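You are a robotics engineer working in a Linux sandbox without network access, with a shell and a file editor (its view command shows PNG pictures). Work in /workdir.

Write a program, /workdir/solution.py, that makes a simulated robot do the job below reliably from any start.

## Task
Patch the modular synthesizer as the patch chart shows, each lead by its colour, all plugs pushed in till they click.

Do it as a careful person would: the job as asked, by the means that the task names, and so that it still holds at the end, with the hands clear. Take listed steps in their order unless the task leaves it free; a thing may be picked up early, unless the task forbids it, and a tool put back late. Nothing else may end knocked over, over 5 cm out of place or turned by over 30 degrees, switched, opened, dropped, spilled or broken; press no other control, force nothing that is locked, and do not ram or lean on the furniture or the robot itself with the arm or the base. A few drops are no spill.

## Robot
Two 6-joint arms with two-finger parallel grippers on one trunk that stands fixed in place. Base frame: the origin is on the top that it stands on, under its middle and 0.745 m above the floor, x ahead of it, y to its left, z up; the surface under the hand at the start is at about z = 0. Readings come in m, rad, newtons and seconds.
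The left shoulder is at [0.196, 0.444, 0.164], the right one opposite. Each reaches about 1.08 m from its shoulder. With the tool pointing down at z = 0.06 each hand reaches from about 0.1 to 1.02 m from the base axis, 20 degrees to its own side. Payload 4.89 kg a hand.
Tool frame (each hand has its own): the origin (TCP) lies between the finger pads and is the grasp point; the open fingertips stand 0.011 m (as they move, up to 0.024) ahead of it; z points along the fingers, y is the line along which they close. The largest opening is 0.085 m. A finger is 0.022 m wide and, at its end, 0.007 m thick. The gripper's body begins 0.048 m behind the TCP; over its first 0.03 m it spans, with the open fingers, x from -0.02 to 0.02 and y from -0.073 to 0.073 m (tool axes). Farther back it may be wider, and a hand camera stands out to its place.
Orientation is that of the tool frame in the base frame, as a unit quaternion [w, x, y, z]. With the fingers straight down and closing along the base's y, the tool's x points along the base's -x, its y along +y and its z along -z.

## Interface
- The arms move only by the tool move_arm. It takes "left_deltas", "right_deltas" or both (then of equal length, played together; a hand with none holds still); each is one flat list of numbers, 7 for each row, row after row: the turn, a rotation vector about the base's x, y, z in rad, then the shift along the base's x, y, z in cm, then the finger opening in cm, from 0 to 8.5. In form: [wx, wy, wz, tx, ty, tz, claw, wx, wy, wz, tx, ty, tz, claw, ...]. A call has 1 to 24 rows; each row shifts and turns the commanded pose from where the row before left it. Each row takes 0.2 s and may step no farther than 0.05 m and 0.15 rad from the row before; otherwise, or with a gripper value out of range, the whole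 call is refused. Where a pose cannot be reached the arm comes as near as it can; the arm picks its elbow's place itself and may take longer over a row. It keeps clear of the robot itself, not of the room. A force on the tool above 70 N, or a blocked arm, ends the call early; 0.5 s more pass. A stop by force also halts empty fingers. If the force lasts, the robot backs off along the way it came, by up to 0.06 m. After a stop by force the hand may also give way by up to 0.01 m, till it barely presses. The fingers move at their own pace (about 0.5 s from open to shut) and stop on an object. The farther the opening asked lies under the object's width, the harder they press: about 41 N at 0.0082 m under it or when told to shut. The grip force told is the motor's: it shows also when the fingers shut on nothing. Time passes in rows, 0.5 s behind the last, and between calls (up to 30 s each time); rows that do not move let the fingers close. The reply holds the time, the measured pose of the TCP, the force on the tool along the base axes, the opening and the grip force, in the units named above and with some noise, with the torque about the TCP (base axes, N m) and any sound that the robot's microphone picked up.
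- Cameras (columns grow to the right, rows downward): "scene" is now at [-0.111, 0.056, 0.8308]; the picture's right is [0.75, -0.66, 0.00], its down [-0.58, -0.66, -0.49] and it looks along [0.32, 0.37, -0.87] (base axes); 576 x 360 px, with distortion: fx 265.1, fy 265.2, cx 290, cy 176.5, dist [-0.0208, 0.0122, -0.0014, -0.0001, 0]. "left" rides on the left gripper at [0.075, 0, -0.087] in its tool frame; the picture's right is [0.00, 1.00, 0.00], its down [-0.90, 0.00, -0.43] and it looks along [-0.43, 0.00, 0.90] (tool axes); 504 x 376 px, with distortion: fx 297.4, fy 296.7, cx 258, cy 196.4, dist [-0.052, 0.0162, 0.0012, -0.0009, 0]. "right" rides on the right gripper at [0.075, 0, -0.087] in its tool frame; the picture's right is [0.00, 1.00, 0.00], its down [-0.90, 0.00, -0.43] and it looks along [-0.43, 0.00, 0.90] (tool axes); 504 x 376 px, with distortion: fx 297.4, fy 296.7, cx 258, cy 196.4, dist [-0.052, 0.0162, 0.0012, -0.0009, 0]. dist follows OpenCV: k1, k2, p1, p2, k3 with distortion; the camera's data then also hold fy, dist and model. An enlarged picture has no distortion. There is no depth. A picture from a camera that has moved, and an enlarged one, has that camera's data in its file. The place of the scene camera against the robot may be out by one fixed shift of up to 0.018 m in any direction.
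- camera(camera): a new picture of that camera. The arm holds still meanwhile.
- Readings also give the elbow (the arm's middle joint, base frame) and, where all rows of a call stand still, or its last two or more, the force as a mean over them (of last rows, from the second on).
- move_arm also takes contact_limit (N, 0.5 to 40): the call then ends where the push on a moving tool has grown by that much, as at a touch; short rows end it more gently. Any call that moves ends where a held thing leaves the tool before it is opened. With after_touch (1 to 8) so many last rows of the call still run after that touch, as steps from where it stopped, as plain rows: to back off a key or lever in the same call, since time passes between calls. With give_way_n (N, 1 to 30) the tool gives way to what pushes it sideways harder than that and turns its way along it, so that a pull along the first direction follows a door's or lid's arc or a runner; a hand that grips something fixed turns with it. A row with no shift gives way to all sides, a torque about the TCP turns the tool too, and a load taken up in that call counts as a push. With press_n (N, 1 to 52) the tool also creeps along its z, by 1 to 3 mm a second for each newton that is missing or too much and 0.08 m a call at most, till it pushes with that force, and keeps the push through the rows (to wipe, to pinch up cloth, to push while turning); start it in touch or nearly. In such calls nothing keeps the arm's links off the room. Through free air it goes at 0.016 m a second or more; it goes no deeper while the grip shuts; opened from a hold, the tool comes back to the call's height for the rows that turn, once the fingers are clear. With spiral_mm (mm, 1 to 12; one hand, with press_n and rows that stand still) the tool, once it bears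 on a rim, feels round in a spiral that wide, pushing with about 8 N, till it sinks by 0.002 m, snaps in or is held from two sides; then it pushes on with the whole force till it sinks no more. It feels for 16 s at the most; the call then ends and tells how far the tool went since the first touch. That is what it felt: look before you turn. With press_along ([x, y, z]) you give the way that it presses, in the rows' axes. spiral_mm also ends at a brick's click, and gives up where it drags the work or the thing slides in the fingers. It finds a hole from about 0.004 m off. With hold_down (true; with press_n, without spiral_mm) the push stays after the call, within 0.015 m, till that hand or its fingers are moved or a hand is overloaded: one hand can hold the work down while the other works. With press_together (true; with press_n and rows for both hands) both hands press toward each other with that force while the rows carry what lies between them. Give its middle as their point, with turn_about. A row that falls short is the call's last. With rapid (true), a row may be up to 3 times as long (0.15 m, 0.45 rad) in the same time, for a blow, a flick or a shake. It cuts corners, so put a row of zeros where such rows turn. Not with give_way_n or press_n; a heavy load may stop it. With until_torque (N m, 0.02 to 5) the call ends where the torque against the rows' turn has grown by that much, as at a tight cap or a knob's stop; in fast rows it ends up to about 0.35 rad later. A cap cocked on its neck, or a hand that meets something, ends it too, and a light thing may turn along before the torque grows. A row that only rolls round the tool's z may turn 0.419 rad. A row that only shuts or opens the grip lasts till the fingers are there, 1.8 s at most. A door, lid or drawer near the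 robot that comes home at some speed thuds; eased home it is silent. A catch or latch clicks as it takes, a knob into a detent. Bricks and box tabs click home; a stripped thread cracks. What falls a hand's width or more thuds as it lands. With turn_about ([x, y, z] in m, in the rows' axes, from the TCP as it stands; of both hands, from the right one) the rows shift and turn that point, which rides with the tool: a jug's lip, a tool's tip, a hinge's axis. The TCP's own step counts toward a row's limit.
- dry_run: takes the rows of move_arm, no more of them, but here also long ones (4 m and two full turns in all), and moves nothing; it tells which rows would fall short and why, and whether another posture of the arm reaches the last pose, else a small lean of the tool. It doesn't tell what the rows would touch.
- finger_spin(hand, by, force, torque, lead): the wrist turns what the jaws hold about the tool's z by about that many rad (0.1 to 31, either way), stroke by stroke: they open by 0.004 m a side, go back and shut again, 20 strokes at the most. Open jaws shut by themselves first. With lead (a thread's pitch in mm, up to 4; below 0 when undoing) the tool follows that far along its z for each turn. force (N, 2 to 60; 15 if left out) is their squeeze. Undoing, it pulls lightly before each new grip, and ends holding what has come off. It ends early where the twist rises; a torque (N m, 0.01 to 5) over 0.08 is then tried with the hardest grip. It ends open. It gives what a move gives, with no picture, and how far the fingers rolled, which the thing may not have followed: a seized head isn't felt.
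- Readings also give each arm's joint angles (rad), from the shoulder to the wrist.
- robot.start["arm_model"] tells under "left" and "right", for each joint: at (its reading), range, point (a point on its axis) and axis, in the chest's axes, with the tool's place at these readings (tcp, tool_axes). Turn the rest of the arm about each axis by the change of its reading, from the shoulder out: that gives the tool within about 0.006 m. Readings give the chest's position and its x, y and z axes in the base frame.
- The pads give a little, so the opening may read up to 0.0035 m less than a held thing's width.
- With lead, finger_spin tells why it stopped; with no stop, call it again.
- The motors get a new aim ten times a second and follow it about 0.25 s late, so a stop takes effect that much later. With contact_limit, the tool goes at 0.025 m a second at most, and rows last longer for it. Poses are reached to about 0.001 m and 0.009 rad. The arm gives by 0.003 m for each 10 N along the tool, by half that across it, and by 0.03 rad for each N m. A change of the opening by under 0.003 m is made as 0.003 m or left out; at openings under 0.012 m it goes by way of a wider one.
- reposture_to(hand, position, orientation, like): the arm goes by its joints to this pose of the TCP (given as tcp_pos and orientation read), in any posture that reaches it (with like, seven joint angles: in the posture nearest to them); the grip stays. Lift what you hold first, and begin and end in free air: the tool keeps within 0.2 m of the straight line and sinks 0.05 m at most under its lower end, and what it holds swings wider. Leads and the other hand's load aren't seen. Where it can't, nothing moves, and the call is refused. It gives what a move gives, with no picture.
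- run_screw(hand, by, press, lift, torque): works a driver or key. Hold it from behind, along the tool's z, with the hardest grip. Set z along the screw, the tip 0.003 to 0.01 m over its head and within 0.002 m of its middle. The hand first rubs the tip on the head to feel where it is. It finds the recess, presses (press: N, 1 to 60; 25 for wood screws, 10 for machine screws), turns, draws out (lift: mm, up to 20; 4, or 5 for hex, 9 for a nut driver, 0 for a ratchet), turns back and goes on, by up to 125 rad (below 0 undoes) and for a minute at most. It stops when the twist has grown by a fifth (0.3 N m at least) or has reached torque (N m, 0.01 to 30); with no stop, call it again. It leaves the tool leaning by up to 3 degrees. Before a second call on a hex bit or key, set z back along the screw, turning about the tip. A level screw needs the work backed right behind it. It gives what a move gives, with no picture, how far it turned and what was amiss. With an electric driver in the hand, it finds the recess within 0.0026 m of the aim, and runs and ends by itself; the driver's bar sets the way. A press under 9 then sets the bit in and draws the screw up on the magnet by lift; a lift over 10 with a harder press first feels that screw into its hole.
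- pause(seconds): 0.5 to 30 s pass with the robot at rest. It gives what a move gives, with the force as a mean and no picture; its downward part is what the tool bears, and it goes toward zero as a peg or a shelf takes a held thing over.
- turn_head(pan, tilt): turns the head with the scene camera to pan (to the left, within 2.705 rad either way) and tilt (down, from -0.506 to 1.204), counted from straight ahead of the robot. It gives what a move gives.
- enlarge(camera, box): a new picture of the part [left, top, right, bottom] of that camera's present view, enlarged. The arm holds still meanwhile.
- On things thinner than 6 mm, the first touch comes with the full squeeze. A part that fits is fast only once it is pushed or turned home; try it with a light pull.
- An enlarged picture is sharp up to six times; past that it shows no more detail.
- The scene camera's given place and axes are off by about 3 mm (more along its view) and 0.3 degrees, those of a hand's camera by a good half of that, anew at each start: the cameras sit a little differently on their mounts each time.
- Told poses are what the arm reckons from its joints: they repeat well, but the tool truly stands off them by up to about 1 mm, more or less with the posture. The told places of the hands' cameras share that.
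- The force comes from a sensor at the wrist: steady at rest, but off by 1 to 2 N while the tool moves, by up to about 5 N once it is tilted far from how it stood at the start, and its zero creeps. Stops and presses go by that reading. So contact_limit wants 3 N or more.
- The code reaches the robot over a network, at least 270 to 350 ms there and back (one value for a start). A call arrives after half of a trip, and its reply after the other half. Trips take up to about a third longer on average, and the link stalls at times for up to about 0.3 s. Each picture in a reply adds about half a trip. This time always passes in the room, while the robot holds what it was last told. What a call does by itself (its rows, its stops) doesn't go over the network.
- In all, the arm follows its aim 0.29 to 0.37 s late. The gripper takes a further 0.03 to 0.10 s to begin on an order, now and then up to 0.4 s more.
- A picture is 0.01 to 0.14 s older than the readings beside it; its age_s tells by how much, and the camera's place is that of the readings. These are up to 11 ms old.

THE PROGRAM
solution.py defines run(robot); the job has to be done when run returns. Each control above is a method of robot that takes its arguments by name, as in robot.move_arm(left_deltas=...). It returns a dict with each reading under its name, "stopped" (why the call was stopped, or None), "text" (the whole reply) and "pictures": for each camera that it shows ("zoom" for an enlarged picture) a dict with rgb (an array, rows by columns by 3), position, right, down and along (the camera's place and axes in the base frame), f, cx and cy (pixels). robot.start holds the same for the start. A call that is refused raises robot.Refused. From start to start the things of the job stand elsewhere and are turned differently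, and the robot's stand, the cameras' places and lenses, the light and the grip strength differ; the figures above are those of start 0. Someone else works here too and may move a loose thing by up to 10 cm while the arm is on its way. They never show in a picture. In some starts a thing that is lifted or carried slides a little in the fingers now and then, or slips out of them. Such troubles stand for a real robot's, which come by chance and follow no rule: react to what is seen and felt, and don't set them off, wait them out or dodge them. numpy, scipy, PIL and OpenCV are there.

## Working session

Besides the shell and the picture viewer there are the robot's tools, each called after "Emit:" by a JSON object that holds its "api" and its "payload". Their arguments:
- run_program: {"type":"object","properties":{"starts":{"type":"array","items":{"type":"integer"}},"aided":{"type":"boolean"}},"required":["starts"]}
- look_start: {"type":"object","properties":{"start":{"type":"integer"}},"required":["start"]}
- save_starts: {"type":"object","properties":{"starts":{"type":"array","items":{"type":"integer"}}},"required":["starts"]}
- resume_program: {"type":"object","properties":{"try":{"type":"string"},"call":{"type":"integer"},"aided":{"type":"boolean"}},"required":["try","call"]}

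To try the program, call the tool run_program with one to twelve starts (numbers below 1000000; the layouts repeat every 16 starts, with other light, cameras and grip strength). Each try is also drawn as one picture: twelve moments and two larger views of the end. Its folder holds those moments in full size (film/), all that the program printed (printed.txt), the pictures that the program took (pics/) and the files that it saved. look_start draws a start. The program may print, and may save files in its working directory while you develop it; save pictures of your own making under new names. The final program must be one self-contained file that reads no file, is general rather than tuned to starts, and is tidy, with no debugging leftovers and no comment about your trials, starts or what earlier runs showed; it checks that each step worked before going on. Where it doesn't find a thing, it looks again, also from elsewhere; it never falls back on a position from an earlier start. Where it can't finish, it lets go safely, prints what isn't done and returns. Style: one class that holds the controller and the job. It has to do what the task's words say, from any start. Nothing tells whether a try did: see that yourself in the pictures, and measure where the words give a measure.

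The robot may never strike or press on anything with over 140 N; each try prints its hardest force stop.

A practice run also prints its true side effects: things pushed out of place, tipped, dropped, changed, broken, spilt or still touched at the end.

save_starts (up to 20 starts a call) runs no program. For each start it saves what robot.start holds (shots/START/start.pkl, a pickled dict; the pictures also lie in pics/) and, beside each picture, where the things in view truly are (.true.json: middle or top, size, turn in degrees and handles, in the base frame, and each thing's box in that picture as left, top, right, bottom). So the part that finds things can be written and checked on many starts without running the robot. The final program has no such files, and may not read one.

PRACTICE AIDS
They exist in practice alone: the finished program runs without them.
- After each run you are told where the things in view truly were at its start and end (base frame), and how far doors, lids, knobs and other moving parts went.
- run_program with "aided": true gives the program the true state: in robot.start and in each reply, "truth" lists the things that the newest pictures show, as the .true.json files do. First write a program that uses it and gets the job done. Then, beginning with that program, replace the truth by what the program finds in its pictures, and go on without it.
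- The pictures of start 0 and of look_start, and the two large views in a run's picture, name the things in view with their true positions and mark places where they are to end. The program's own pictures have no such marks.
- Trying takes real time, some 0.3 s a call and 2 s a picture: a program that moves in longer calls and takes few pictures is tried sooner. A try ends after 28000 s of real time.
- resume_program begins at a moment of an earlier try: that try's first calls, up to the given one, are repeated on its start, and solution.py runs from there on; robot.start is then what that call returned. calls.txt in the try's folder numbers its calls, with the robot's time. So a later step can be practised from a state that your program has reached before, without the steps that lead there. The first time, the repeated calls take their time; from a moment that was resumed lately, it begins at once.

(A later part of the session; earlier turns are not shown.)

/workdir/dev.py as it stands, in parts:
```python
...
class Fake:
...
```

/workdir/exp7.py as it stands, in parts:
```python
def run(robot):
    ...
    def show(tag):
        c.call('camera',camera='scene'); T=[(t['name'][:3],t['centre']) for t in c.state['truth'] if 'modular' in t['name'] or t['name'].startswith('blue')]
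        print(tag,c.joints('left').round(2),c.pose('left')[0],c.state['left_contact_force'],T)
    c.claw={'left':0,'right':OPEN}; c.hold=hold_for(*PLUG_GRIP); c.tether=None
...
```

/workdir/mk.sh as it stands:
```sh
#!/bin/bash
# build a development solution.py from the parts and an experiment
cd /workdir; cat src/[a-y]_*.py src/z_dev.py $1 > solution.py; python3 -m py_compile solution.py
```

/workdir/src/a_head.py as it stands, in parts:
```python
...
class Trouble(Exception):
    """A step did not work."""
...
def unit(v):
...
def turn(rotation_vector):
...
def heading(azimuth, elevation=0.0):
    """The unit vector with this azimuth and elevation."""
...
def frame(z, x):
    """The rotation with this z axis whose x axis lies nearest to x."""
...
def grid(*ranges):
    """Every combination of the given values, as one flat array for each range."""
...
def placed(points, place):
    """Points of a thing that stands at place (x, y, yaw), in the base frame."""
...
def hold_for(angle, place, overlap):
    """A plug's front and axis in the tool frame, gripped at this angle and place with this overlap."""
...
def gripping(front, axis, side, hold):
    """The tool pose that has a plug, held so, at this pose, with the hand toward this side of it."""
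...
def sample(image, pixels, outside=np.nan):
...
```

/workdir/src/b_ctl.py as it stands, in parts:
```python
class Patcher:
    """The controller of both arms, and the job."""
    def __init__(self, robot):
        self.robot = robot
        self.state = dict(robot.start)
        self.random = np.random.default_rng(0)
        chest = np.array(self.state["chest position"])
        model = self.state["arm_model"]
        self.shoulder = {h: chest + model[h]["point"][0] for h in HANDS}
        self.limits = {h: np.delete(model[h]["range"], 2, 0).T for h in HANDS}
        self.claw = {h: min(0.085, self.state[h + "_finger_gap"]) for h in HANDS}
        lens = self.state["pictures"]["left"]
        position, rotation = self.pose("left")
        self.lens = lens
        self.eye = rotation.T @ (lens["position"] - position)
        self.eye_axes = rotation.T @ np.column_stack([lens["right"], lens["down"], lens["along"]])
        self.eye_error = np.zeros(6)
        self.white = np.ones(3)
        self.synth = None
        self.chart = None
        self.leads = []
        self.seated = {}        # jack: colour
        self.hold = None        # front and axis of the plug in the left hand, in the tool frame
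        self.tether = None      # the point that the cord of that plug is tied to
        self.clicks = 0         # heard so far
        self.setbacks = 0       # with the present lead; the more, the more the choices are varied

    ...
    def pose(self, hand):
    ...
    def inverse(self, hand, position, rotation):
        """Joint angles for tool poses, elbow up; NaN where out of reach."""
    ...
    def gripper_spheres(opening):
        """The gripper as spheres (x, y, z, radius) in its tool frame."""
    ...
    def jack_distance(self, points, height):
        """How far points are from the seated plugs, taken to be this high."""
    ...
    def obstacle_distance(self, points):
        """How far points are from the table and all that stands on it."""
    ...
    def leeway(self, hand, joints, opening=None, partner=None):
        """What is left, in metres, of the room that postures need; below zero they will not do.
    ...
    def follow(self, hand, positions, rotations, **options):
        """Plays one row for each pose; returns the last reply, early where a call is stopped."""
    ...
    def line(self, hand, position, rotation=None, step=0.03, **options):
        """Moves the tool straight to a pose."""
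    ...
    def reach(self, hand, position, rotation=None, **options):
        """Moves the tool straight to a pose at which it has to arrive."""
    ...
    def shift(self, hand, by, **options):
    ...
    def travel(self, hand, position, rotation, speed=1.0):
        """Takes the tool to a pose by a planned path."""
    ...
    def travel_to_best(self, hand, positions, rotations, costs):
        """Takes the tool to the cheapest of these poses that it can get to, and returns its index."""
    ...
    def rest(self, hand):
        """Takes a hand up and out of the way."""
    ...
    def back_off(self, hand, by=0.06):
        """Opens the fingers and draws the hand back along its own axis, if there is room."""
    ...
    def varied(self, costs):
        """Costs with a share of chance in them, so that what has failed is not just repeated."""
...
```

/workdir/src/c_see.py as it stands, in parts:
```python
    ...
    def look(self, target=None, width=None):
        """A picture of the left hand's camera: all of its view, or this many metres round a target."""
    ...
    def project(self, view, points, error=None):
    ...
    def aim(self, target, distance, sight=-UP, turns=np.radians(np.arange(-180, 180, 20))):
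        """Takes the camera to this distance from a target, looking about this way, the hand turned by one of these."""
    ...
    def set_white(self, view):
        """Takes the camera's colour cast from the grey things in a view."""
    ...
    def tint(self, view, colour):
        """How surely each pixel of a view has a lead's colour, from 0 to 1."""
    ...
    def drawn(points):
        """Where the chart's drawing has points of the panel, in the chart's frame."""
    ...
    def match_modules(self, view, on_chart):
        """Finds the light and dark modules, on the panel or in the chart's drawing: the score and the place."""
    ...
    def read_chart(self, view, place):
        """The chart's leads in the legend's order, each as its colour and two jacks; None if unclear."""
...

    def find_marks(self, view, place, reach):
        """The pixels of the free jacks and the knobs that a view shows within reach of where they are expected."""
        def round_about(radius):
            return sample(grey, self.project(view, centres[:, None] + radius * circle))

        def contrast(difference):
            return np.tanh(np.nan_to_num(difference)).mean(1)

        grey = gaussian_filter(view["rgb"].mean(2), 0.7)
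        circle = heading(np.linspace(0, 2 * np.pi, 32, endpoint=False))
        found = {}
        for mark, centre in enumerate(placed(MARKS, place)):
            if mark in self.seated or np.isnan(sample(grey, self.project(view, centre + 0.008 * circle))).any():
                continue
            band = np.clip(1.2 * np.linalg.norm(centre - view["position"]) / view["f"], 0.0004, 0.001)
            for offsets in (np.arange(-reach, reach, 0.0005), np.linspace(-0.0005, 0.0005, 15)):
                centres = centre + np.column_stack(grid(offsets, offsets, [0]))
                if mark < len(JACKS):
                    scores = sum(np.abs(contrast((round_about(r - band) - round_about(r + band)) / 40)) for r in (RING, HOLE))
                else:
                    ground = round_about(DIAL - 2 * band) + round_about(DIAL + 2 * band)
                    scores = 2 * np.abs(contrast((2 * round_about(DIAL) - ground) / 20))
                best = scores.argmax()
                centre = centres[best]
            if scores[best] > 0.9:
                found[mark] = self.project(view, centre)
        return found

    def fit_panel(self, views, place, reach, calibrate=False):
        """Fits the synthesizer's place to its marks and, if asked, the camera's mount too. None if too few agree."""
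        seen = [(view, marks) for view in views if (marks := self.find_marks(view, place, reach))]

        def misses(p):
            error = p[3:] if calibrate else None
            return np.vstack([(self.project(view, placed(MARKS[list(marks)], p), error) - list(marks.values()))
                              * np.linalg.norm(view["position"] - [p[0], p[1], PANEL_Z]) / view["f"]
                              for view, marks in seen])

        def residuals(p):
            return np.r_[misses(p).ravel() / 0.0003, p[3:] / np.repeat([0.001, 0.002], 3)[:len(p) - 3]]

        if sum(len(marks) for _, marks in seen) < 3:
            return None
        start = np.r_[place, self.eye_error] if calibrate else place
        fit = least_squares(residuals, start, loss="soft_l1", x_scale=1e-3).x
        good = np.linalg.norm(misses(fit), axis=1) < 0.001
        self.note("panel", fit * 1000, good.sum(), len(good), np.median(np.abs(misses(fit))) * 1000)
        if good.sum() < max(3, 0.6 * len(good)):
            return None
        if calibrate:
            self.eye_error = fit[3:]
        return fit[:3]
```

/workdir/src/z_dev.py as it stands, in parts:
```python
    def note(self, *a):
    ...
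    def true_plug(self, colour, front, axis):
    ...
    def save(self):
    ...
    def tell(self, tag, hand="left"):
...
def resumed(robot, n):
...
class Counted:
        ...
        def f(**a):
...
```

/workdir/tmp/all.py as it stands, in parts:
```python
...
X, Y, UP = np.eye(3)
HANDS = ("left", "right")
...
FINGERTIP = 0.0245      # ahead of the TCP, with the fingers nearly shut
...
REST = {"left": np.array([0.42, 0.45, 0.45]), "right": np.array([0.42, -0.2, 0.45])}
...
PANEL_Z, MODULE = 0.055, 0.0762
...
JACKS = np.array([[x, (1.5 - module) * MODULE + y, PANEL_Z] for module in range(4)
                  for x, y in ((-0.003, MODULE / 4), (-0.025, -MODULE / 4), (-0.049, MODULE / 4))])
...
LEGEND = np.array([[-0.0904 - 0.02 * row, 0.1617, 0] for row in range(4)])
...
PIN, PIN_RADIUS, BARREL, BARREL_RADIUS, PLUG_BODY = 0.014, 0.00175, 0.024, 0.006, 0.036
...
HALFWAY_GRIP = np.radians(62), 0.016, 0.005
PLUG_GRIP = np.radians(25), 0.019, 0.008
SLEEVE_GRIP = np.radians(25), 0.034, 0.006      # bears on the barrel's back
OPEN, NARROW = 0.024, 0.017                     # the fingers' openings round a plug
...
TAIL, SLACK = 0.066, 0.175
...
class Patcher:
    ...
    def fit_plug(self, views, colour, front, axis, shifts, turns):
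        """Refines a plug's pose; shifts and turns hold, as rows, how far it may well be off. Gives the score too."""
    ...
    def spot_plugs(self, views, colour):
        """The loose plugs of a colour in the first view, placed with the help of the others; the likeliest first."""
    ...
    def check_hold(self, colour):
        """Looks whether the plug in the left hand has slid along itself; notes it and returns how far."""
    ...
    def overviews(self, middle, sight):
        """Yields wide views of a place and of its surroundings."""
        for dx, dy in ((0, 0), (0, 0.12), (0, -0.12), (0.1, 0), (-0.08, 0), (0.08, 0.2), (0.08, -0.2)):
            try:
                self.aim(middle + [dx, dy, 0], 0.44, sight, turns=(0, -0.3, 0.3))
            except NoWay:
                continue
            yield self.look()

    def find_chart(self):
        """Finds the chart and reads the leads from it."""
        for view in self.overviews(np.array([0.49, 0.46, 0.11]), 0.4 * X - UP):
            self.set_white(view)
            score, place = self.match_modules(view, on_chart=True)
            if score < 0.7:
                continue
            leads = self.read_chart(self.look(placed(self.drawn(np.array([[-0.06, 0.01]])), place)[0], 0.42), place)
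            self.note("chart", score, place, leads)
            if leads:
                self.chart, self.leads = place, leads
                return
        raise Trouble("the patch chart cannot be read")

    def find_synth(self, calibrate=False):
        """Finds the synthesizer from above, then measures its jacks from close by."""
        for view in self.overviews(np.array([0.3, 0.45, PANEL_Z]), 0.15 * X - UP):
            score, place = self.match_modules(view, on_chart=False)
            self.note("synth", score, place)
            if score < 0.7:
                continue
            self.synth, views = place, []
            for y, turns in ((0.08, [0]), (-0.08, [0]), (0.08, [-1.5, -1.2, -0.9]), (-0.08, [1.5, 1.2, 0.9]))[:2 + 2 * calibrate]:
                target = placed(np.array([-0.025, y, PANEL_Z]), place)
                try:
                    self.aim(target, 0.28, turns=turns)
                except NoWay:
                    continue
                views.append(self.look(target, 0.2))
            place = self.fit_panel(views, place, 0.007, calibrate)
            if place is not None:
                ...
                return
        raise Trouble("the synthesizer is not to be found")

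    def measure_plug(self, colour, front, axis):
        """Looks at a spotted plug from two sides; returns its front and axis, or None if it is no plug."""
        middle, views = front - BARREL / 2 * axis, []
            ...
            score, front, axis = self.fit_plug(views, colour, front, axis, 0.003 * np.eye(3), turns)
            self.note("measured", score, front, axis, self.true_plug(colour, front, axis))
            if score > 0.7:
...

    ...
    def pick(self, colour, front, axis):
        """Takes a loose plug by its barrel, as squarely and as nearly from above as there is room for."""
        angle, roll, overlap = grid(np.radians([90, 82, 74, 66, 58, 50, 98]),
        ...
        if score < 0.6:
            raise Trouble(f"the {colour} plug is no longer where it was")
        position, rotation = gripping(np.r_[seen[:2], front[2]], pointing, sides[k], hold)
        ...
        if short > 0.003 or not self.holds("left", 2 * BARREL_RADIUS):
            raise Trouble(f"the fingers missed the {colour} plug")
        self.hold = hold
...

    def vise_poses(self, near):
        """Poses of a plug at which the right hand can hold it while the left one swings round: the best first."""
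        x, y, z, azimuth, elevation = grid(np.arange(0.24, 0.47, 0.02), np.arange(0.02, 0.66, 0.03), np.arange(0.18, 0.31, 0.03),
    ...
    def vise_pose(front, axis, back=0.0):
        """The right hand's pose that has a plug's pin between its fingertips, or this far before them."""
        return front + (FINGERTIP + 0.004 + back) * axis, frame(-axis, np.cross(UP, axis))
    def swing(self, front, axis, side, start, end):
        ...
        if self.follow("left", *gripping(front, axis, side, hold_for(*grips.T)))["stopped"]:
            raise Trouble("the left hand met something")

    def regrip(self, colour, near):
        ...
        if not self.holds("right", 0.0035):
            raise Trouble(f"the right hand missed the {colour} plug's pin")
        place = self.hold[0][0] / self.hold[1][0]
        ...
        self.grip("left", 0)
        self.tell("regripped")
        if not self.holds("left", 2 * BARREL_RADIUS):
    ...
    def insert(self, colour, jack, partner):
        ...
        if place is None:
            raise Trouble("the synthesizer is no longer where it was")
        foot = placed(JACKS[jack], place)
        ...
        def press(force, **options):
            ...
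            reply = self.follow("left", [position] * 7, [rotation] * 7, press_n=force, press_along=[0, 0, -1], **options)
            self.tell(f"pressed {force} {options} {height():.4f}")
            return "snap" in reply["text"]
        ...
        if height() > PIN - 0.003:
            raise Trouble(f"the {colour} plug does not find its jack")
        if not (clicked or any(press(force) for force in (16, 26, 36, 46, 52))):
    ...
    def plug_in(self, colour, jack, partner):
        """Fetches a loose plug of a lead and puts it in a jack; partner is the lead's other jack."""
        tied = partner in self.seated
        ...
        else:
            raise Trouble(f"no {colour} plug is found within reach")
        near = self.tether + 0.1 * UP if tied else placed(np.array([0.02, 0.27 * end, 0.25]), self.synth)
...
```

```bash
cd /workdir && python3 - <<'E'
def sub(f,a,b):
    s=open(f).read(); assert s.count(a)>=1,(f,a); open(f,'w').write(s.replace(a,b,1))
C='src/c_see.py'
sub(C,'def find_marks(self, view, place, reach):\n        """The pixels of the free jacks and the knobs that a view shows within reach of where they are expected."""','def find_marks(self, view, place):\n        """The pixels of the free jacks and the knobs that a view shows near where they are expected."""')
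sub(C,'np.arange(-reach, reach, 0.0005)','np.arange(-0.016, 0.016, 0.0005)')
sub(C,'def fit_panel(self, views, place, reach, calibrate=False)','def fit_panel(self, views, place, calibrate=False)')
sub(C,'self.find_marks(view, place, reach)','self.find_marks(view, place)')
sub(C,'max(3, 0.6 * len(good))','max(3, 0.55 * len(good))')
E
cat > src/e_job.py <<'E'
    # ------------------------------------------------------------------ finding things

    def overviews(self, middle, sight):
        """Yields wide views of a place and of its surroundings."""
        for dx, dy in ((0, 0), (0, 0.12), (0, -0.12), (0.1, 0), (-0.08, 0), (0.08, 0.2), (0.08, -0.2)):
            with suppress(NoWay):
                self.aim(middle + [dx, dy, 0], 0.44, sight, turns=(0, -0.3, 0.3))
                yield self.look()

    def find_chart(self):
        """Finds the chart and, the first time, reads the leads from it."""
        self.chart = None
        for view in self.overviews(np.array([0.49, 0.46, 0.11]), 0.4 * X - UP):
            self.set_white(view)
            score, place = self.match_modules(view, on_chart=True)
            if score > 0.7 and not self.leads:
                self.leads = self.read_chart(self.look(placed(self.drawn(np.array([[-0.06, 0.01]])), place)[0], 0.42), place)
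            self.note("chart", score, place, self.leads)
            if score > 0.7 and self.leads:
                self.chart = place
                return
        raise Trouble("the patch chart cannot be read")

    def find_synth(self):
        """Finds the synthesizer from above, then measures its jacks, and the camera's mount, from close by."""
        for view in self.overviews(np.array([0.3, 0.45, PANEL_Z]), 0.15 * X - UP):
            score, place = self.match_modules(view, on_chart=False)
            self.note("synth", score, place)
            place = self.fit_panel([self.look(placed(PANEL_Z * UP, place), 0.38)], place)
            if score < 0.5 or place is None:
                continue
            self.synth, views = place, []
            for y, turns in ((0.08, [0]), (-0.08, [0]), (0.08, [-1.5, -1.2, -0.9]), (-0.08, [1.5, 1.2, 0.9])):
                target = placed(np.array([-0.025, y, PANEL_Z]), place)
                with suppress(NoWay):
                    self.aim(target, 0.28 + 0.06 * bool(self.seated), turns=turns)
                    views.append(self.look(target, 0.2))
            place = self.fit_panel(views, place, calibrate=True)
            if place is not None:
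                self.synth = place
                return
        raise Trouble("the synthesizer is not to be found")

    def survey(self):
        """Looks whether the chart and the synthesizer stand where they stood; finds them if not."""
        chart_stands, place = False, None
        if self.chart is not None and self.synth is not None:
            middle = placed(PANEL_Z * UP, self.synth)
            with suppress(NoWay):
                self.aim(middle, 0.42, 0.15 * X - UP, turns=self.synth[2] + np.array([0, -0.3, 0.3]))
                place = self.fit_panel([self.look(middle, 0.38)], self.synth)
                legend = placed(self.drawn(LEGEND), self.chart)
                view = self.look(legend.mean(0), 0.2)
                dots = [sample(cv2.dilate(self.tint(view, colour), np.ones((21, 21))), self.project(view, dot[None]), 0)[0]
                        for (colour, _), dot in zip(self.leads, legend)]
                chart_stands = np.median(dots) > 0.5
                self.note("legend", np.array(dots))
        if not chart_stands:
            self.find_chart()
        if place is None:
            self.find_synth()
        else:
            self.synth = place

    def measure_plug(self, colour, front, axis):
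        """Looks at a spotted plug from two sides; returns its front and axis, or None if it is no plug."""
        middle, views = front - BARREL / 2 * axis, []
        across = unit(np.cross(UP, axis))
        across *= np.sign(dot(across, middle - self.pose("left")[0]) + 1e-9)
        along = np.cross(UP, across)
        for lean in (across, -across, along, -along):
            sight = 0.3 * lean - UP
            if len(views) < 2 and self.obstacle_distance(middle - np.outer(np.arange(0.02, 0.2, 0.01), sight)).min() > 0.004:
                with suppress(NoWay):
                    self.aim(middle, 0.23, sight)
                    views.append(self.look(middle, 0.15))
        if len(views) < 2:
            return None
        for _, front, axis in self.spot_plugs(views, colour):
            turns = 0.12 * frame(axis, UP).T * [[1], [1], [0.01]]
            score, front, axis = self.fit_plug(views, colour, front, axis, 0.003 * np.eye(3), turns)
            self.note("measured", score, front, axis, self.true_plug(colour, front, axis))
            if score > 0.7 and self.obstacle_distance(front - BARREL / 2 * axis) > 0.002:
                return front, axis
        return None

    def loose_plugs(self, colour, end):
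        """Yields the loose plugs of a colour as front and axis, looking first beyond this end of the synthesizer."""
        tried = []
        for x, y in ((0, 0.27), (-0.12, 0.29), (0, 0.08), (0.12, 0.29), (-0.1, 0.12), (0, -0.08), (0, -0.27), (0, 0.4)):
            place = placed(np.array([x, y * end, 0]), self.synth)
            if self.tether is not None and np.linalg.norm((place - self.tether)[:2]) > 0.3:
                continue
            try:
                self.aim(place, 0.4)
            except NoWay:
                continue
            spotted = [plug for plug in self.spot_plugs([self.look()], colour)
                       if plug[0] > 0.6 - 0.03 * self.setbacks and sum(np.linalg.norm(plug[1] - t) < 0.015 for t in tried) < 2]
            spotted.sort(key=lambda plug: np.linalg.norm(plug[1] - place) - plug[0])
            self.note("spotted", [(round(float(s), 2), f.round(3).tolist()) for s, f, _ in spotted])
            for _, front, axis in spotted[:3]:
                tried.append(front)
                if plug := self.measure_plug(colour, front, axis):
                    yield plug

    def inspect(self):
        """How far each seated plug stands out of its jack; infinite where none is to be seen."""
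        heights = {}
        for end in (1, -1):
            target, views = placed(np.array([-0.015, end * MODULE, PANEL_Z + 0.015]), self.synth), []
            for lean in ([0, 0.7, 0], [0, -0.7, 0], [0.5, 0, 0]):
                with suppress(NoWay):
                    self.aim(target, 0.33, turn(self.synth[2] * UP) @ lean - UP)
                    views.append(self.look(target, 0.2))
            place = self.fit_panel(views, self.synth)
            if len(views) < 2 or place is None:
                raise Trouble("the panel cannot be inspected")
            for jack, colour in self.seated.items():
                if JACKS[jack, 1] * end > 0:
                    score, front, _ = self.fit_plug(views, colour, placed(JACKS[jack], place), -UP,
                                                    np.diag([0.0003, 0.0003, 0.004]), 0.005 * np.eye(3))
                    heights[jack] = front[2] - PANEL_Z if score > 0.4 else np.inf
                    self.note("inspected", jack, score, (front - placed(JACKS[jack], place)) * 1000, self.true_plug(colour, front, -UP))
        return heights

    # ------------------------------------------------------------------ fetching plugs

    def holds(self, hand, radius):
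        return self.claw[hand] == 0 and abs(self.state[hand + "_finger_gap"] - 2 * radius) < 0.0017

    def pick(self, colour, front, axis):
        """Takes a loose plug by its barrel, as squarely and as nearly from above as there is room for."""
        angle, roll, overlap = grid(np.radians([90, 82, 74, 66, 58, 50, 98, 106]),
                                    np.radians([0, 5, -5, 10, -10, 15, -15, 20, -20, 30, -30, 45, -45, 90, -90, 135, -135, 180]),
                                    (0.008, 0.006, 0.0046, 0.0035, 0.0025, 0.0015, 0.0005, -0.001))
        bite = overlap + 0.006 * np.abs(np.cos(angle))
        hold = hold_for(angle, 0.013, overlap)
        sides = turn(roll[:, None] * axis) @ frame(axis, UP)[:, 0]
        positions, rotations = gripping(front, axis, sides, hold)
        above = positions - 0.07 * rotations[..., 2]
        joints = self.inverse("left", np.array([positions, above]), np.array([rotations] * 2))
        wide, narrow = (self.leeway("left", joints, opening).min(0) > 0 for opening in (OPEN, NARROW))
        costs = (np.abs(angle - np.pi / 2) + np.arccos(-rotations[:, 2, 2].clip(-1, 1))
                 + 300 * np.maximum(0.006 - bite, 0) + 0.3 * ~wide)
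        costs[~narrow | (bite < 0.0012)] = np.inf
        k = self.travel_to_best("left", above, rotations, self.varied(costs))
        hold = hold[0][k], hold[1][k]
        self.claw["left"] = OPEN if wide[k] else NARROW
        view = self.look(front - BARREL / 2 * axis, 0.1)
        score, seen, pointing = self.fit_plug([view], colour, front, axis, np.diag([0.002, 0.002, 0.0002]),
                                              np.diag([0.01, 0.01, 0.05]))
        self.note("pick", np.degrees([angle[k], roll[k]]), overlap[k], wide[k], score, (seen - front) * 1000)
        if score < 0.6:
            raise Trouble(f"the {colour} plug is no longer where it was")
        position, rotation = gripping(np.r_[seen[:2], front[2]], pointing, sides[k], hold)
        self.reach("left", position - 0.012 * rotation[:, 2], rotation, step=0.02, contact_limit=8)
        self.line("left", position, rotation, step=0.003, contact_limit=8)
        if dot(position - self.pose("left")[0], rotation[:, 2]) > 0.003:
            raise Trouble(f"the fingers do not get round the {colour} plug")
        self.grip("left", 0)
        self.tell("gripped")
        if not self.holds("left", BARREL_RADIUS):
            raise Trouble(f"the fingers missed the {colour} plug")
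        self.hold = hold
        self.reach("left", position - 0.04 * rotation[:, 2], step=0.015)

    def vise_poses(self, near):
        """Poses of a plug at which the right hand can hold it while the left one swings round: the best first."""
        x, y, z, azimuth, elevation = grid(np.arange(0.2, 0.47, 0.02), np.arange(0.02, 0.69, 0.03), np.arange(0.18, 0.31, 0.03),
                                           np.radians([-135, -120, -105, -90, -80, -70]), (0, 0.15, 0.35))
        fronts, axes = np.column_stack([x, y, z]), heading(azimuth, elevation)
        costs = np.linalg.norm(fronts - near, axis=1) + 0.03 * np.abs(azimuth + np.pi / 2) + 0.05 * np.abs(elevation - 0.15)
        if self.tether is not None:
            excess = np.linalg.norm(fronts - TAIL * axes - self.tether, axis=1) - SLACK
            costs += np.select([excess > 0.025, excess > 0], [np.inf, 1 + 20 * excess])
        halfway, last = hold_for(*HALFWAY_GRIP), hold_for(*PLUG_GRIP)
        checks = [(self.hold, 0), (last, 0), (halfway, 0), (self.hold, 0.06), (last, 0.06)]
        found = []
        for batch in np.array_split(np.argsort(costs)[:np.isfinite(costs).sum()], 100):
            for hold, back in checks:
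                left = self.inverse("left", *gripping(fronts[batch], axes[batch], UP, hold))
                right = self.inverse("right", *self.vise_pose(fronts[batch], axes[batch], back))
                batch = batch[np.minimum(self.leeway("left", left, OPEN, right), self.leeway("right", right, OPEN, left)) > 0.008]
            found += batch.tolist()
            if len(found) > 20:
                break
        return fronts[found], axes[found]

    @staticmethod
    def vise_pose(front, axis, back=0.0):
        """The right hand's pose that has a plug's pin between its fingertips, or this far before them."""
        return front + (FINGERTIP + 0.004 + back) * axis, frame(-axis, np.cross(UP, axis))

    def held_plug(self):
        """The front and the axis of the plug in the left hand."""
        position, rotation = self.pose("left")
        return position + rotation @ self.hold[0], rotation @ self.hold[1]

    def pass_to_right(self, colour, near):
        """Has the right hand take hold of the pin of the plug that the left one holds."""
        fronts, axes = self.vise_poses(near)
        k = self.travel_to_best("left", *gripping(fronts, axes, UP, self.hold), self.varied(0.01 * np.arange(len(fronts))))
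        self.note("vise", fronts[k], axes[k])
        self.travel("right", *self.vise_pose(fronts[k], axes[k], 0.06))
        self.check_hold(colour)
        self.reach("right", *self.vise_pose(*self.held_plug(), 0.02), step=0.02)
        self.reach("right", *self.vise_pose(*self.held_plug()), step=0.005, contact_limit=6)
        self.grip("right", 0)
        self.tell("vise", "right")
        if not self.holds("right", PIN_RADIUS):
            raise Trouble(f"the right hand missed the {colour} plug's pin")

    def take_from_right(self, colour):
        """Swings the left hand round the plug that the right one holds, and takes it with the grip for plugging in."""
        front, axis = self.held_plug()
        place = self.hold[0][0] / self.hold[1][0]
        grip = np.arctan2(*self.hold[1][::2]), place, FINGERTIP - (self.hold[0] - place * self.hold[1])[2]
        self.hold = None
        for _ in range(3):
            self.grip("left", OPEN)
            views = []
            for goal in (HALFWAY_GRIP, PLUG_GRIP):
                grips = np.linspace(grip, goal, int(abs(goal[0] - grip[0]) / 0.1) + 2)[1:]
                if self.follow("left", *gripping(front, axis, UP, hold_for(*grips.T)))["stopped"]:
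                    raise Trouble("the left hand met something")
                views.append(self.look(front - 0.014 * axis, 0.08))
                grip = goal
            turns = frame(axis, UP).T * [[0.1], [0.02], [0.001]]
            score, seen, pointing = self.fit_plug(views, colour, front, axis, 0.002 * np.eye(3), turns)
            self.note("in vise", score, (seen - front) @ frame(axis, UP) * 1000, np.degrees(np.cross(axis, pointing) @ frame(axis, UP)), self.true_plug(colour, seen, pointing))
            if not self.holds("right", PIN_RADIUS):
                break
            if score < 0.6:
                continue
            front, axis = seen, pointing
            self.line("left", *gripping(front, axis, UP, hold_for(*PLUG_GRIP)))
            self.grip("left", 0)
            self.tell("regripped")
            if self.holds("left", BARREL_RADIUS):
                position, rotation = self.pose("left")
                self.hold = (front - position) @ rotation * [1, 0, 1], unit(axis @ rotation * [1, 0, 1])
                self.back_off("right")
                self.check_hold(colour)
                self.rest("right")
                return
        raise Trouble(f"the left hand did not get the {colour} plug back")

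    # ------------------------------------------------------------------ plugging in

    def sides(self, jack, hold, preferred):
        """The sides of a jack for the left hand to stand on with this hold, and what speaks against each."""
        foot = placed(JACKS[jack], self.synth)
        sides = heading(np.radians(np.arange(-180, 180, 6)))
        positions, rotations = gripping(foot, -UP, sides, hold)
        room = np.min([self.leeway("left", self.inverse("left", positions + by, rotations), OPEN)
                       for by in (0, 0.06 * UP, -0.08 * rotations[..., 2])], 0)
        hand = positions[:, None] + self.gripper_spheres(OPEN)[:, :3] @ np.swapaxes(rotations, 1, 2)
        crowding = np.maximum(0.02 - self.jack_distance(hand, TAIL + 0.02), 0).mean(1)
        costs = 300 * crowding - sides @ (unit((foot - self.shoulder["left"]) * [1, 1, 0]) + preferred)
        return sides, np.where(room > 0.002, self.varied(costs), np.inf)

    def lay_out(self, end, side):
        """Lets the other plug of the held lead down on the table, well beyond an end of the synthesizer."""
        spot = np.array([0.02, 0.3 * end, 0]) + self.random.normal(0, 0.01 * min(self.setbacks, 3), 3) * [1, 0.5, 0]
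        sides = turn(np.outer([0, 0.3, -0.3, 0.6, -0.6, 1.2, -1.2], UP)) @ side
        for height in (0.26, 0.12):
            positions, rotations = gripping(placed(spot + height * UP, self.synth), -UP, sides, self.hold)
            with suppress(NoWay):
                self.travel_to_best("left", positions, rotations, np.arange(len(sides)))

    def press(self, force, **options):
        """Pushes the left hand down with this force; tells whether a click was heard."""
        position, rotation = self.pose("left")
        clicks = self.clicks
        reply = self.follow("left", [position] * 7, [rotation] * 7, press_n=force, press_along=[0, 0, -1], **options)
        self.tell(f"pressed {force} {options}")
        return self.clicks > clicks

    def press_home(self, forces):
        """Pushes ever harder till a click is heard, and tells whether it was. Then lets go of the plug."""
        clicked = any(self.press(force) for force in forces)
        if self.state["left_contact_force"][2] < 20:
            self.press(25)
        self.press(4)       # fingers that open under a hard push lift the plug again
        self.hold = None
        self.back_off("left", 0.08)
        self.shift("left", 0.08 * UP)
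        return clicked

    def insert(self, colour, jack, partner):
        """Stands the held plug in a jack and pushes it home. False if it missed the jack and is still held."""
        away = unit(JACKS[jack] - JACKS[partner]) @ turn(self.synth[2] * UP).T
        sides, costs = self.sides(jack, self.hold, (-0.3 if self.tether is None else 0.5) * away)
        if self.tether is None:
            self.lay_out(np.sign(JACKS[jack, 1]), sides[costs.argmin()])
        foot = placed(JACKS[jack], self.synth)
        side = sides[self.travel_to_best("left", *gripping(foot + 0.06 * UP, -UP, sides, self.hold), costs)]
        self.note("side", np.degrees(np.arctan2(side[1], side[0])))
        place = self.fit_panel([self.look(foot, 0.2)], self.synth)
        if place is None:
            place = self.fit_panel([self.look(foot, 0.3)], self.synth)
        if place is None:
            raise Trouble("the synthesizer is no longer where it was")
        self.synth = place
        foot = placed(JACKS[jack], place)
        self.reach("left", *gripping(foot + (PIN + 0.012) * UP, -UP, side, self.hold), step=0.015)
        if self.check_hold(colour) < 0.005:
            self.reach("left", *gripping(foot + (PIN + 0.004) * UP, -UP, side, self.hold))
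            self.note("hover", foot, self.true_plug(colour, foot + (PIN + 0.004) * UP, -UP))
            clicks = self.clicks
            self.shift("left", -0.012 * UP, step=0.001, contact_limit=7)
            self.tell("entered")
            for feel in (True, True, False):
                if self.held_plug()[0][2] < PANEL_Z + PIN - 0.003:
                    clicked = self.press_home([] if self.clicks > clicks else [20, 30, 40]) or self.clicks > clicks
                    self.seated[jack] = colour
                    if not clicked:
                        self.push_again(jack, [25, 35, 45, 52])
                    return True
                if feel:
                    self.press(12, spiral_mm=4)
        self.shift("left", 0.05 * UP, step=0.01)
        return False

    def take_seated(self, jack, grip, height=0.0):
        """Closes the left hand on the plug that stands this high in a jack, which then counts as free."""
        colour, hold = self.seated.pop(jack), hold_for(*grip)
        try:
            sides, costs = self.sides(jack, hold, 0)
            positions, rotations = gripping(placed(JACKS[jack] + height * UP, self.synth), -UP, sides, hold)
        finally:
            self.seated[jack] = colour
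        k = self.travel_to_best("left", positions - 0.08 * rotations[..., 2], rotations, costs)
        self.reach("left", positions[k], step=0.02, contact_limit=10)
        gap = self.grip("left", 0)
        self.tell("took seated")
        if gap < 0.002:
            del self.seated[jack]
            raise Trouble(f"the {colour} plug is no longer in its jack")
        return hold

    def push_again(self, jack, forces, height=0.004):
        """Pushes on the back of a plug that is not yet home."""
        self.take_seated(jack, SLEEVE_GRIP, height)
        self.press_home(forces)

    def unplug(self, jack):
        """Draws a plug out of its jack again."""
        hold = self.take_seated(jack, PLUG_GRIP)
        if not self.holds("left", BARREL_RADIUS):
            raise Trouble("the fingers missed the plug that is to come out")
        self.hold, self.tether = hold, None
        del self.seated[jack]
        self.shift("left", 0.02 * UP, step=0.002)
        self.shift("left", 0.04 * UP)

    def plug_in(self, colour, jack, partner):
        """Fetches a loose plug of a lead and puts it in a jack; partner is the lead's other jack."""
        self.survey()
        self.tether = placed(JACKS[partner], self.synth) + TAIL * UP if partner in self.seated else None
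        end = np.sign(JACKS[[jack, partner], 1].sum())
        for front, axis in self.loose_plugs(colour, end):
            with suppress(NoWay):
                self.pick(colour, front, axis)
                break
        else:
            if self.tether is None:
                raise Trouble(f"no {colour} plug is found within reach")
            print(f"The loose {colour} plug cannot be got at, so the lead is laid out anew.")
            self.setbacks += 1
            self.unplug(partner)
            jack, partner = partner, jack
            if self.insert(colour, jack, partner):
                return
        near = placed(np.array([0.02, 0.27 * end, 0.22]), self.synth) if self.tether is None else self.tether + 0.1 * UP
        for _ in range(3):
            self.pass_to_right(colour, near)
            self.take_from_right(colour)
            if self.insert(colour, jack, partner):
                return
            self.setbacks += 1
        raise Trouble(f"the {colour} plug does not find its jack")

    # ------------------------------------------------------------------ the job

    def put_down(self, hand):
        """Takes the plug in a hand down to the table or, failing that, as low as arm and cord allow."""
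        position, rotation = self.pose(hand)
        x, y, z, tip = grid((-0.03, 0.03), (0.26, 0.21, 0.1, -0.1, -0.21, -0.26), (0.06, 0.09, 0.12, 0.16), (0, 0.5, 1))
        positions = placed(np.column_stack([x, y, z]), self.synth)
        rotations = turn(np.outer(tip, np.cross(UP, rotation[:, 2]))) @ rotation
        costs = 5 * z + np.linalg.norm(positions - position, axis=1)
        costs[self.leeway(hand, self.inverse(hand, positions, rotations)) < 0.005] = np.inf
        if self.tether is not None:
            costs[np.linalg.norm(positions - self.tether, axis=1) > SLACK] = np.inf
        self.travel_to_best(hand, positions, rotations, costs)
        position, rotation = self.pose(hand)
        drops = position - np.outer(np.arange(0, 0.06, 0.005), UP)
        free = self.leeway(hand, self.inverse(hand, drops, np.array([rotation] * len(drops)))) > 0
        self.line(hand, drops[max(np.logical_and.accumulate(free).sum() - 1, 0)], step=0.01, contact_limit=5)

    def clear_hands(self):
        """Gets both hands empty and out of the way, laying down what they hold."""
        if self.hold is not None and self.holds("left", BARREL_RADIUS):
            order, loaded = ("right", "left"), "left"
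        else:
            order, loaded, self.hold = HANDS, "right" if self.holds("right", PIN_RADIUS) else None, None
        for hand in order:
            if hand == loaded:
                with suppress(Trouble):
                    self.put_down(hand)
                self.hold = None
            if np.linalg.norm(self.pose(hand)[0] - REST[hand]) > 0.01:
                with suppress(Trouble):
                    self.back_off(hand)
            with suppress(Trouble):
                self.rest(hand)
        with suppress(Trouble):
            self.rest(order[0])

    def attempt(self, step, *arguments):
        """Runs a step; if that fails, says why and clears the hands. Returns what the step gives, or None."""
        try:
            return step(*arguments)
        except Trouble as trouble:
            print(f"Setback: {trouble}.")
            self.note("TROUBLE", trouble)
            self.setbacks += 1
            self.clear_hands()
            return None

    def patch(self, colour, jacks):
        """Plugs in both ends of a lead, the one nearer an end of the synthesizer first."""
        self.setbacks = 0
        while self.setbacks < 6:
            jack, partner = sorted(jacks, key=lambda j: (j in self.seated, -abs(JACKS[j, 1])))
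            if jack in self.seated:
                return
            self.note("=====", colour, jack)
            self.save()
            self.attempt(self.plug_in, colour, jack, partner)

    def review(self):
        """Inspects the patch and pushes in what stands out. Tells whether all was in order."""
        self.survey()
        heights = self.inspect()
        faults = {jack: height for jack, height in heights.items() if height > 0.0012}
        for jack, height in faults.items():
            if height > PIN:
                del self.seated[jack]
            else:
                self.push_again(jack, [25] if height < 0.0025 else [25, 35, 45, 52], height)
        return not faults and len(heights) == 2 * len(self.leads)

    def work(self):
        """Does the job, and prints what is left undone."""
        for hand in HANDS:
            self.claw[hand] = OPEN
            self.shift(hand, max(0.36 - self.pose(hand)[0][2], 0) * UP)
        self.attempt(self.rest, "right")
        done = False
        for _ in range(4):
            if not self.leads:
                self.attempt(self.survey)
            for colour, jacks in self.leads or []:
                self.patch(colour, jacks)
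            self.save()
            done = bool(self.seated) and self.attempt(self.review)
            if done:
                break
        self.clear_hands()
        missing = [colour for colour, jacks in self.leads or [] if not all(jack in self.seated for jack in jacks)]
        if done:
            print("The synthesizer is patched.")
        elif not self.leads:
            print("Not done: the chart could not be read, so nothing is patched.")
        elif missing:
            print(f"Not done: these leads are not plugged in at both ends: {', '.join(missing)}.")
        else:
            print("Not sure: every lead is plugged in, but not every plug was seen to be home.")

E
cat > exp5.py <<'E'
def run(robot):
    c=Patcher(Counted(robot)); c.work()
    for y in (0.08,-0.08):
        pass
E
./mk.sh exp5.py; cat > tmp/t10.py <<'E'
exec(open('/workdir/dev.py').read())
import time
c=Patcher(Fake(6)); c.__dict__.update(pickle.load(open('runs/016_start6/state369.pkl','rb')))
c.hold=None
class Stop(Exception): pass
def tb(hand,P,R,costs): 
    k=costs.argmin(); print(np.isfinite(costs).sum(),k,costs[k]); raise Stop
c.travel_to_best=tb
for d in (0.06,0.04,0.03,0.025,0.02,0.017,0.014,0.01):
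    t=time.time()
    try: c.pick('red',placed(np.array([0.03,0.166+d,0.006]),c.synth),heading(c.synth[2]))
    except Stop: print(d,time.time()-t)
E
python3 tmp/t10.py
```

```text
37 2 0.42000000000000004
0.06 1.1184124946594238
7 37 1.5245329251994324
0.04 0.8471245765686035
0 0 inf
0.03 0.9392328262329102
0 0 inf
0.025 0.8942248821258545
0 0 inf
0.02 0.946925163269043
0 0 inf
0.017 0.9107232093811035
0 0 inf
0.014 1.0228612422943115
0 0 inf
0.01 0.890625
```

```bash
cd /workdir && cat > exp7.py <<'E'
def run(robot):
    c=resumed(robot,6); c.__dict__.update(pickle.load(open('/workdir/runs/016_start6/state269.pkl','rb')))
    c.save=lambda:None; c.hold=None; c.claw['right']=OPEN
    c.seated[4]='blue'; c.back_off('left',0.08); c.shift('left',0.08*UP)
    c.work()
E
./mk.sh exp7.py
```

```text
(no output)
```

Emit:
{"api": "resume_program", "payload": {"try": "016_start6", "call": 316, "aided": true}}

```text
start 6: the program ran to its end; ended at 4365 s after 2547 calls; force stops 1, the hardest at 70 N; side effects: none; picture: runs/020_start6/film.png
truly, at the start (base frame, m): red synthesizer lead middle [0.091, 0.71, 0.003]; red jack plug middle [0.112, 0.804, 0.006], turned 153.0 degrees; yellow synthesizer lead middle [0.346, 0.701, 0.003]; yellow jack plug middle [0.315, 0.793, 0.006], turned -177.0 degrees; yellow jack plug middle [0.367, 0.796, 0.006], turned -176.0 degrees; blue synthesizer lead middle [0.1, 0.186, 0.003]; green synthesizer lead middle [0.343, 0.194, 0.003]; modular synthesizer middle [0.265, 0.47, 0.034], turned -75.0 degrees; patch chart middle [0.512, 0.398, 0.133], turned -88.0 degrees; longest diffuser block middle [0.315, -0.075, 0.048], turned -90.0 degrees; medium diffuser block middle [0.39, -0.15, 0.026],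 turned -90.0 degrees; long diffuser block middle [0.24, -0.075, 0.037], turned -90.0 degrees; medium diffuser block middle [0.315, -0.15, 0.026], turned -90.0 degrees; long diffuser block middle [0.39, -0.225, 0.037], turned -90.0 degrees; long diffuser block middle [0.24, -0.15, 0.037], turned -90.0 degrees; medium diffuser block middle [0.315, -0.225, 0.026], turned -90.0 degrees
truly, at the end (base frame, m): red synthesizer lead middle [0.27, 0.444, 0.11]; red jack plug middle [0.267, 0.411, 0.065], turned 127.0 degrees; yellow synthesizer lead middle [0.299, 0.37, 0.1]; yellow jack plug middle [0.281, 0.43, 0.066], turned -112.0 degrees; yellow jack plug middle [0.242, 0.332, 0.064], turned -63.0 degrees; blue synthesizer lead middle [0.448, 0.096, 0.012]; blue jack plug middle [0.391, 0.079, 0.011], turned -15.0 degrees; blue jack plug middle [0.426, 0.144, 0.006], turned -118.0 degrees; green synthesizer lead middle [0.422, 0.142, 0.013]; green jack plug middle [0.414, 0.104, 0.007], turned 7.0 degrees; green jack plug middle [0.404, 0.076, 0.006], turned -175.0 degrees; patch chart middle [0.576, 0.405, 0.133], turned -76.0 degrees; long diffuser block middle [0.39, -0.225, 0.037], turned -90.0 degrees; medium diffuser block middle [0.39, -0.15, 0.026], turned -90.0 degrees; longest diffuser block middle [0.315, -0.075, 0.048], turned -90.0 degrees; medium diffuser block middle [0.315, -0.225, 0.026], turned -90.0 degrees
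und within reach.
Setback: the yellow plug is not in the fingers as it should be.
Setback: the yellow plug is not in the fingers as it should be.
Setback: the yellow plug is not in the fingers as it should be.
Setback: the yellow plug is not in the fingers as it should be.
Setback: the yellow plug is not in the fingers as it should be.
Setback: the left arm did not arrive (stopped in row 4 (left hand): the held thing left the tool; the commanded pose is now the measured one).
Setback: the blue plug is not in the fingers as it should be.
Setback: the blue plug is not in the fingers as it should be.
Setback: the blue plug is not in the fingers as it should be.
Setback: the blue plug is not in the fingers as it should be.
Setback: the blue plug is not in the fingers as it should be.
Setback: the green plug is not in the fingers as it should be.
Setback: the green plug is not in the fingers as it should be.
Setback: the green plug is not in the fingers as it should be.
Setback: the green plug is not in the fingers as it should be.
Setback: the green plug is not in the fingers as it should be.
Setback: the green plug is not in the fingers as it should be.
Setback: the left hand was held up.
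Setback: the left hand was held up.
Setback: the left hand was held up.
Setback: the fingers do not get round the red plug.
Setback: the fingers do not get round the red plug.
Setback: the left hand was held up.
Setback: the yellow plug is not in the fingers as it should be.
Setback: the yellow plug is not in the fingers as it should be.
Setback: the yellow plug is not in the fingers as it should be.
Setback: the yellow plug is not in the fingers as it should be.
Setback: the yellow plug is not in the fingers as it should be.
Setback: the yellow plug is not in the fingers as it should be.
Setback: the blue plug is not in the fingers as it should be.
Setback: the blue plug is not in the fingers as it should be.
Setback: the blue plug is not in the fingers as it should be.
Setback: the blue plug is not in the fingers as it should be.
Setback: the fingers do not get round the blue plug.
Setback: the fingers do not get round the blue plug.
Setback: the fingers missed the green plug.
Setback: the fingers missed the green plug.
Setback: the fingers missed the green plug.
Setback: the fingers missed the green plug.
Setback: the fingers missed the green plug.
Setback: the fingers missed the green plug.
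Not done: these leads are not plugged in at both ends: red, yellow, blue, green.
```

```bash
cd /workdir; sed 's/\["stopped in\(.\{60\}\).*/\1/; s/T \[[^]]*\]//' runs/020_start6/log.txt | cut -c1-170 | head -90
```

```text
[524] ===== green 10
[532] panel [263.3228 469.9367 257.1177] 12 13 0.104
[532] legend [1. 1. 1. 1.]
[537] spotted [(0.94, [0.319, 0.091, 0.006]), (0.92, [0.271, 0.113, 0.006])]
[544] measured 1.0 [0.3188 0.0894 0.006 ] [-0.4505 -0.8927 -0.0069] ('true-est', [0.3, 0.7, -0.1], 'tilt', 90, 90)
[548] pick [90.  0.] 0.0046 True 0.9878 [-0.0861  0.0842 -0.0409]
[556] gripped [0.3248 0.1004 0.0255] F [-1.0, 1.0, 0.5]  gap 0.0119 36.7 []
[560] vise [0.36 0.2  0.24] [ 0.     -0.9888  0.1494]
[566] held -1.0 0.8134 ('true-est(tool)', [-0.5, -0.1, -0.8], 'tilt', 100, 99)
[566] TROUBLE the green plug is not in the fingers as it should be
[587] ===== green 10
[589] panel [263.0219 469.9252 256.9873] 14 14 0.0878
[589] legend [0. 0. 0. 0.]
[593] chart 0.9235 [0.5098 0.3969 0.0508] [('red', [0, 3]), ('yellow', [1, 6]), ('blue', [4, 9]), ('green', [7, 10])]
[597] spotted [(0.88, [0.36, 0.21, 0.006]), (0.87, [0.308, 0.201, 0.006])]
[604] measured 0.9744 [0.3593 0.2114 0.0063] [-0.1064 -0.9374 -0.3315] ('true-est', [-0.4, 0.3, -0.9], 'tilt', 71, 71)
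[609] pick [74.  0.] 0.006 True 1.0 [ 0.1581 -0.2583 -0.0422]
[616] gripped [0.3615 0.2225 0.0287] F [-0.9, 0.7, 0.3]  gap 0.0116 36.9 []
[620] vise [0.34 0.2  0.24] [ 0.     -0.9888  0.1494]
[625] held 0.2 0.9302 ('true-est(tool)', [0.3, 0.3, 0.5], 'tilt', 99, 98)
[625] TROUBLE the green plug is not in the fingers as it should be
[647] ===== green 10
[649] panel [263.4233 469.4412 256.9897] 14 14 0.1157
[649] legend [0. 0. 0. 0.]
[653] chart 0.9229 [0.5098 0.3975 0.0508] [('red', [0, 3]), ('yellow', [1, 6]), ('blue', [4, 9]), ('green', [7, 10])]
[657] spotted [(0.92, [0.357, 0.214, 0.006]), (0.86, [0.311, 0.208, 0.006])]
[664] measured 0.98 [0.3102 0.2055 0.0064] [ 0.0596 -0.932  -0.3576] ('true-est', [0.5, 0.2, -0.3], 'tilt', 69, 69)
[669] pick [74.  0.] 0.0046 True 1.0 [ 0.178  0.19  -0.035]
[676] gripped [0.3095 0.2164 0.0308] F [-0.8, 0.4, 0.7]  gap 0.0119 36.3 []
[681] vise [0.34 0.2  0.24] [ 0.     -0.9888  0.1494]
[686] held 1.0 0.7646 ('true-est(tool)', [0.3, 0.7, 0.1], 'tilt', 100, 99)
[686] TROUBLE the green plug is not in the fingers as it should be
[707] ===== green 10
[710] panel [263.3233 469.5859 257.0264] 14 14 0.0825
[710] legend [0. 0. 0. 0.]
[713] chart 0.9249 [0.5089 0.3975 0.0508] [('red', [0, 3]), ('yellow', [1, 6]), ('blue', [4, 9]), ('green', [7, 10])]
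[718] spotted [(0.63, [0.36, 0.216, 0.006])]
[724] measured 0.925 [0.3654 0.2157 0.0065] [-0.3025 -0.9531 -0.0078] ('true-est', [0.2, -0.2, -0.6], 'tilt', 90, 90)
[729] pick [90.  0.] 0.0046 True 0.9144 [ 0.0923 -0.1049 -0.0448]
[734] TROUBLE the fingers do not get round the green plug
[741] ===== green 10
[744] panel [263.2827 469.6855 256.8622] 14 14 0.0762
[744] legend [0. 0. 0. 0.]
[747] chart 0.9249 [0.5093 0.3972 0.0508] [('red', [0, 3]), ('yellow', [1, 6]), ('blue', [4, 9]), ('green', [7, 10])]
[752] spotted [(0.68, [0.356, 0.238, 0.006]), (0.57, [0.404, 0.378, 0.006])]
[759] measured 0.8919 [0.3508 0.2107 0.0057] [-0.2658 -0.9155 -0.3019] ('true-est', [0.3, 0.2, -0.1], 'tilt', 71, 72)
[763] pick [66.  0.] 0.0035 True 0.875 [ 0.2439 -0.1382 -0.0263]
[769] TROUBLE the fingers do not get round the green plug
[777] ===== green 10
[779] panel [263.0946 469.6243 256.7524] 14 14 0.1002
[779] legend [0. 0. 0. 0.]
[783] chart 0.926 [0.5095 0.3974 0.0492] [('red', [0, 3]), ('yellow', [1, 6]), ('blue', [4, 9]), ('green', [7, 10])]
[787] spotted [(0.64, [0.356, 0.237, 0.006])]
[794] measured 0.8743 [0.3659 0.2155 0.0058] [-0.3011 -0.9535 -0.0138] ('true-est', [-0.2, 0.0, 0.1], 'tilt', 90, 89)
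[798] pick [90.  0.] 0.0046 True 0.8446 [ 0.2978  0.1131 -0.0472]
[804] TROUBLE the fingers do not get round the green plug
[814] panel [263.2667 469.7386 257.1003] 14 14 0.1013
[814] legend [0. 0. 0. 0.]
[817] chart 0.9236 [0.5096 0.3972 0.0492] [('red', [0, 3]), ('yellow', [1, 6]), ('blue', [4, 9]), ('green', [7, 10])]
[829] panel [263.3639 469.3124 257.4072] 16 17 0.1399
[829] inspected 0 0.7026 [0.0697 0.0155 0.1335] ('true-est', [0.4, 0.5, -0.1], 'tilt', 0, 0)
[829] inspected 3 0.5378 [0.0513 0.2007 0.0377] ('true-est', [0.0, 1.0, -0.0], 'tilt', 1, 0)
[829] inspected 1 0.2411 [-0.0005  0.0692  0.4436] ('true-est', [0.1, 0.9, 0.6], 'tilt', 1, 0)
[829] inspected 4 0.3761 [-0.1182 -0.5729  2.309 ] ('true-est', [0.8, 2.2, -0.3], 'tilt', 2, 0)
[846] panel [263.3458 469.6848 257.8731] 24 25 0.1506
[846] inspected 6 0.4598 [0.0924 0.0245 0.3647] ('true-est', [0.6, 0.5, -0.4], 'tilt', 0, 0)
[846] inspected 9 0.6598 [0.0092 0.3516 0.08  ] ('true-est', [0.3, -0.2, -0.1], 'tilt', 0, 0)
[846] ===== yellow 1
[851] panel [263.2621 469.6724 256.9438] 14 16 0.108
[851] legend [0. 0. 0. 0.]
[855] chart 0.9269 [0.5096 0.397  0.0548] [('red', [0, 3]), ('yellow', [1, 6]), ('blue', [4, 9]), ('green', [7, 10])]
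[860] spotted [(0.69, [0.209, 0.514, 0.061]), (0.64, [0.166, 0.489, 0.061]), (0.6, [0.219, 0.496, 0.061])]
[866] measured 0.6398 [0.2273 0.5502 0.0656] [ 0.5812 -0.1933 -0.7905] ('true-est', [-5.9, 3.7, -7.3], 'tilt', 0, 38)
[874] measured 0.3224 [0.2127 0.5328 0.093 ] [ 0.1718 -0.0413 -0.9843] ('true-est', [4.2, 22.8, -36.8], 'tilt', 0, 10)
[880] measured 0.5023 [0.2155 0.5552 0.0564] [-0.0074 -0.0362 -0.9993] ('true-est', [-0.6, 0.4, -0.4], 'tilt', 0, 2)
[883] spotted [(0.61, [0.214, 0.532, 0.061])]
[889] measured 0.7253 [0.2214 0.5565 0.044 ] [ 0.2557  0.2182 -0.9418] ('true-est', [-3.6, 1.9, 12.6], 'tilt', 0, 20)
[894] spotted [(0.74, [0.229, 0.53, 0.061])]
[900] measured 0.6871 [0.2178 0.5549 0.0435] [ 0.1606  0.1491 -0.9757] ('true-est', [-1.0, 2.7, 12.8], 'tilt', 0, 13)
[904] spotted []
[906] spotted []
[921] TROUBLE the left hand was held up
[932] ===== yellow 1
[934] panel [263.1796 469.778  257.2447] 14 16 0.0916
[934] legend [0. 0. 0. 0.]
[938] chart 0.9264 [0.5098 0.3967 0.0548] [('red', [0, 3]), ('yellow', [1, 6]), ('blue', [4, 9]), ('green', [7, 10])]
[942] spotted [(0.73, [0.21, 0.514, 0.061]), (0.62, [0.175, 0.482, 0.061])]
[949] measured 0.6278 [0.2276 0.5478 0.0644] [ 0.5741 -0.3165 -0.7551] ('true-est', [-6.3, 3.7, -5.7], 'tilt', 0, 41)
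[959] spotted [(0.65, [0.214, 0.53, 0.061]), (0.55, [0.155, 0.547, 0.061]), (0.55, [0.13, 0.542, 0.006])]
[965] measured 0.4756 [0.2185 0.5666 0.0534] [ 0.146   0.6425 -0.7523] ('true-est', [-1.9, -4.5, 5.3], 'tilt', 0, 41)
```

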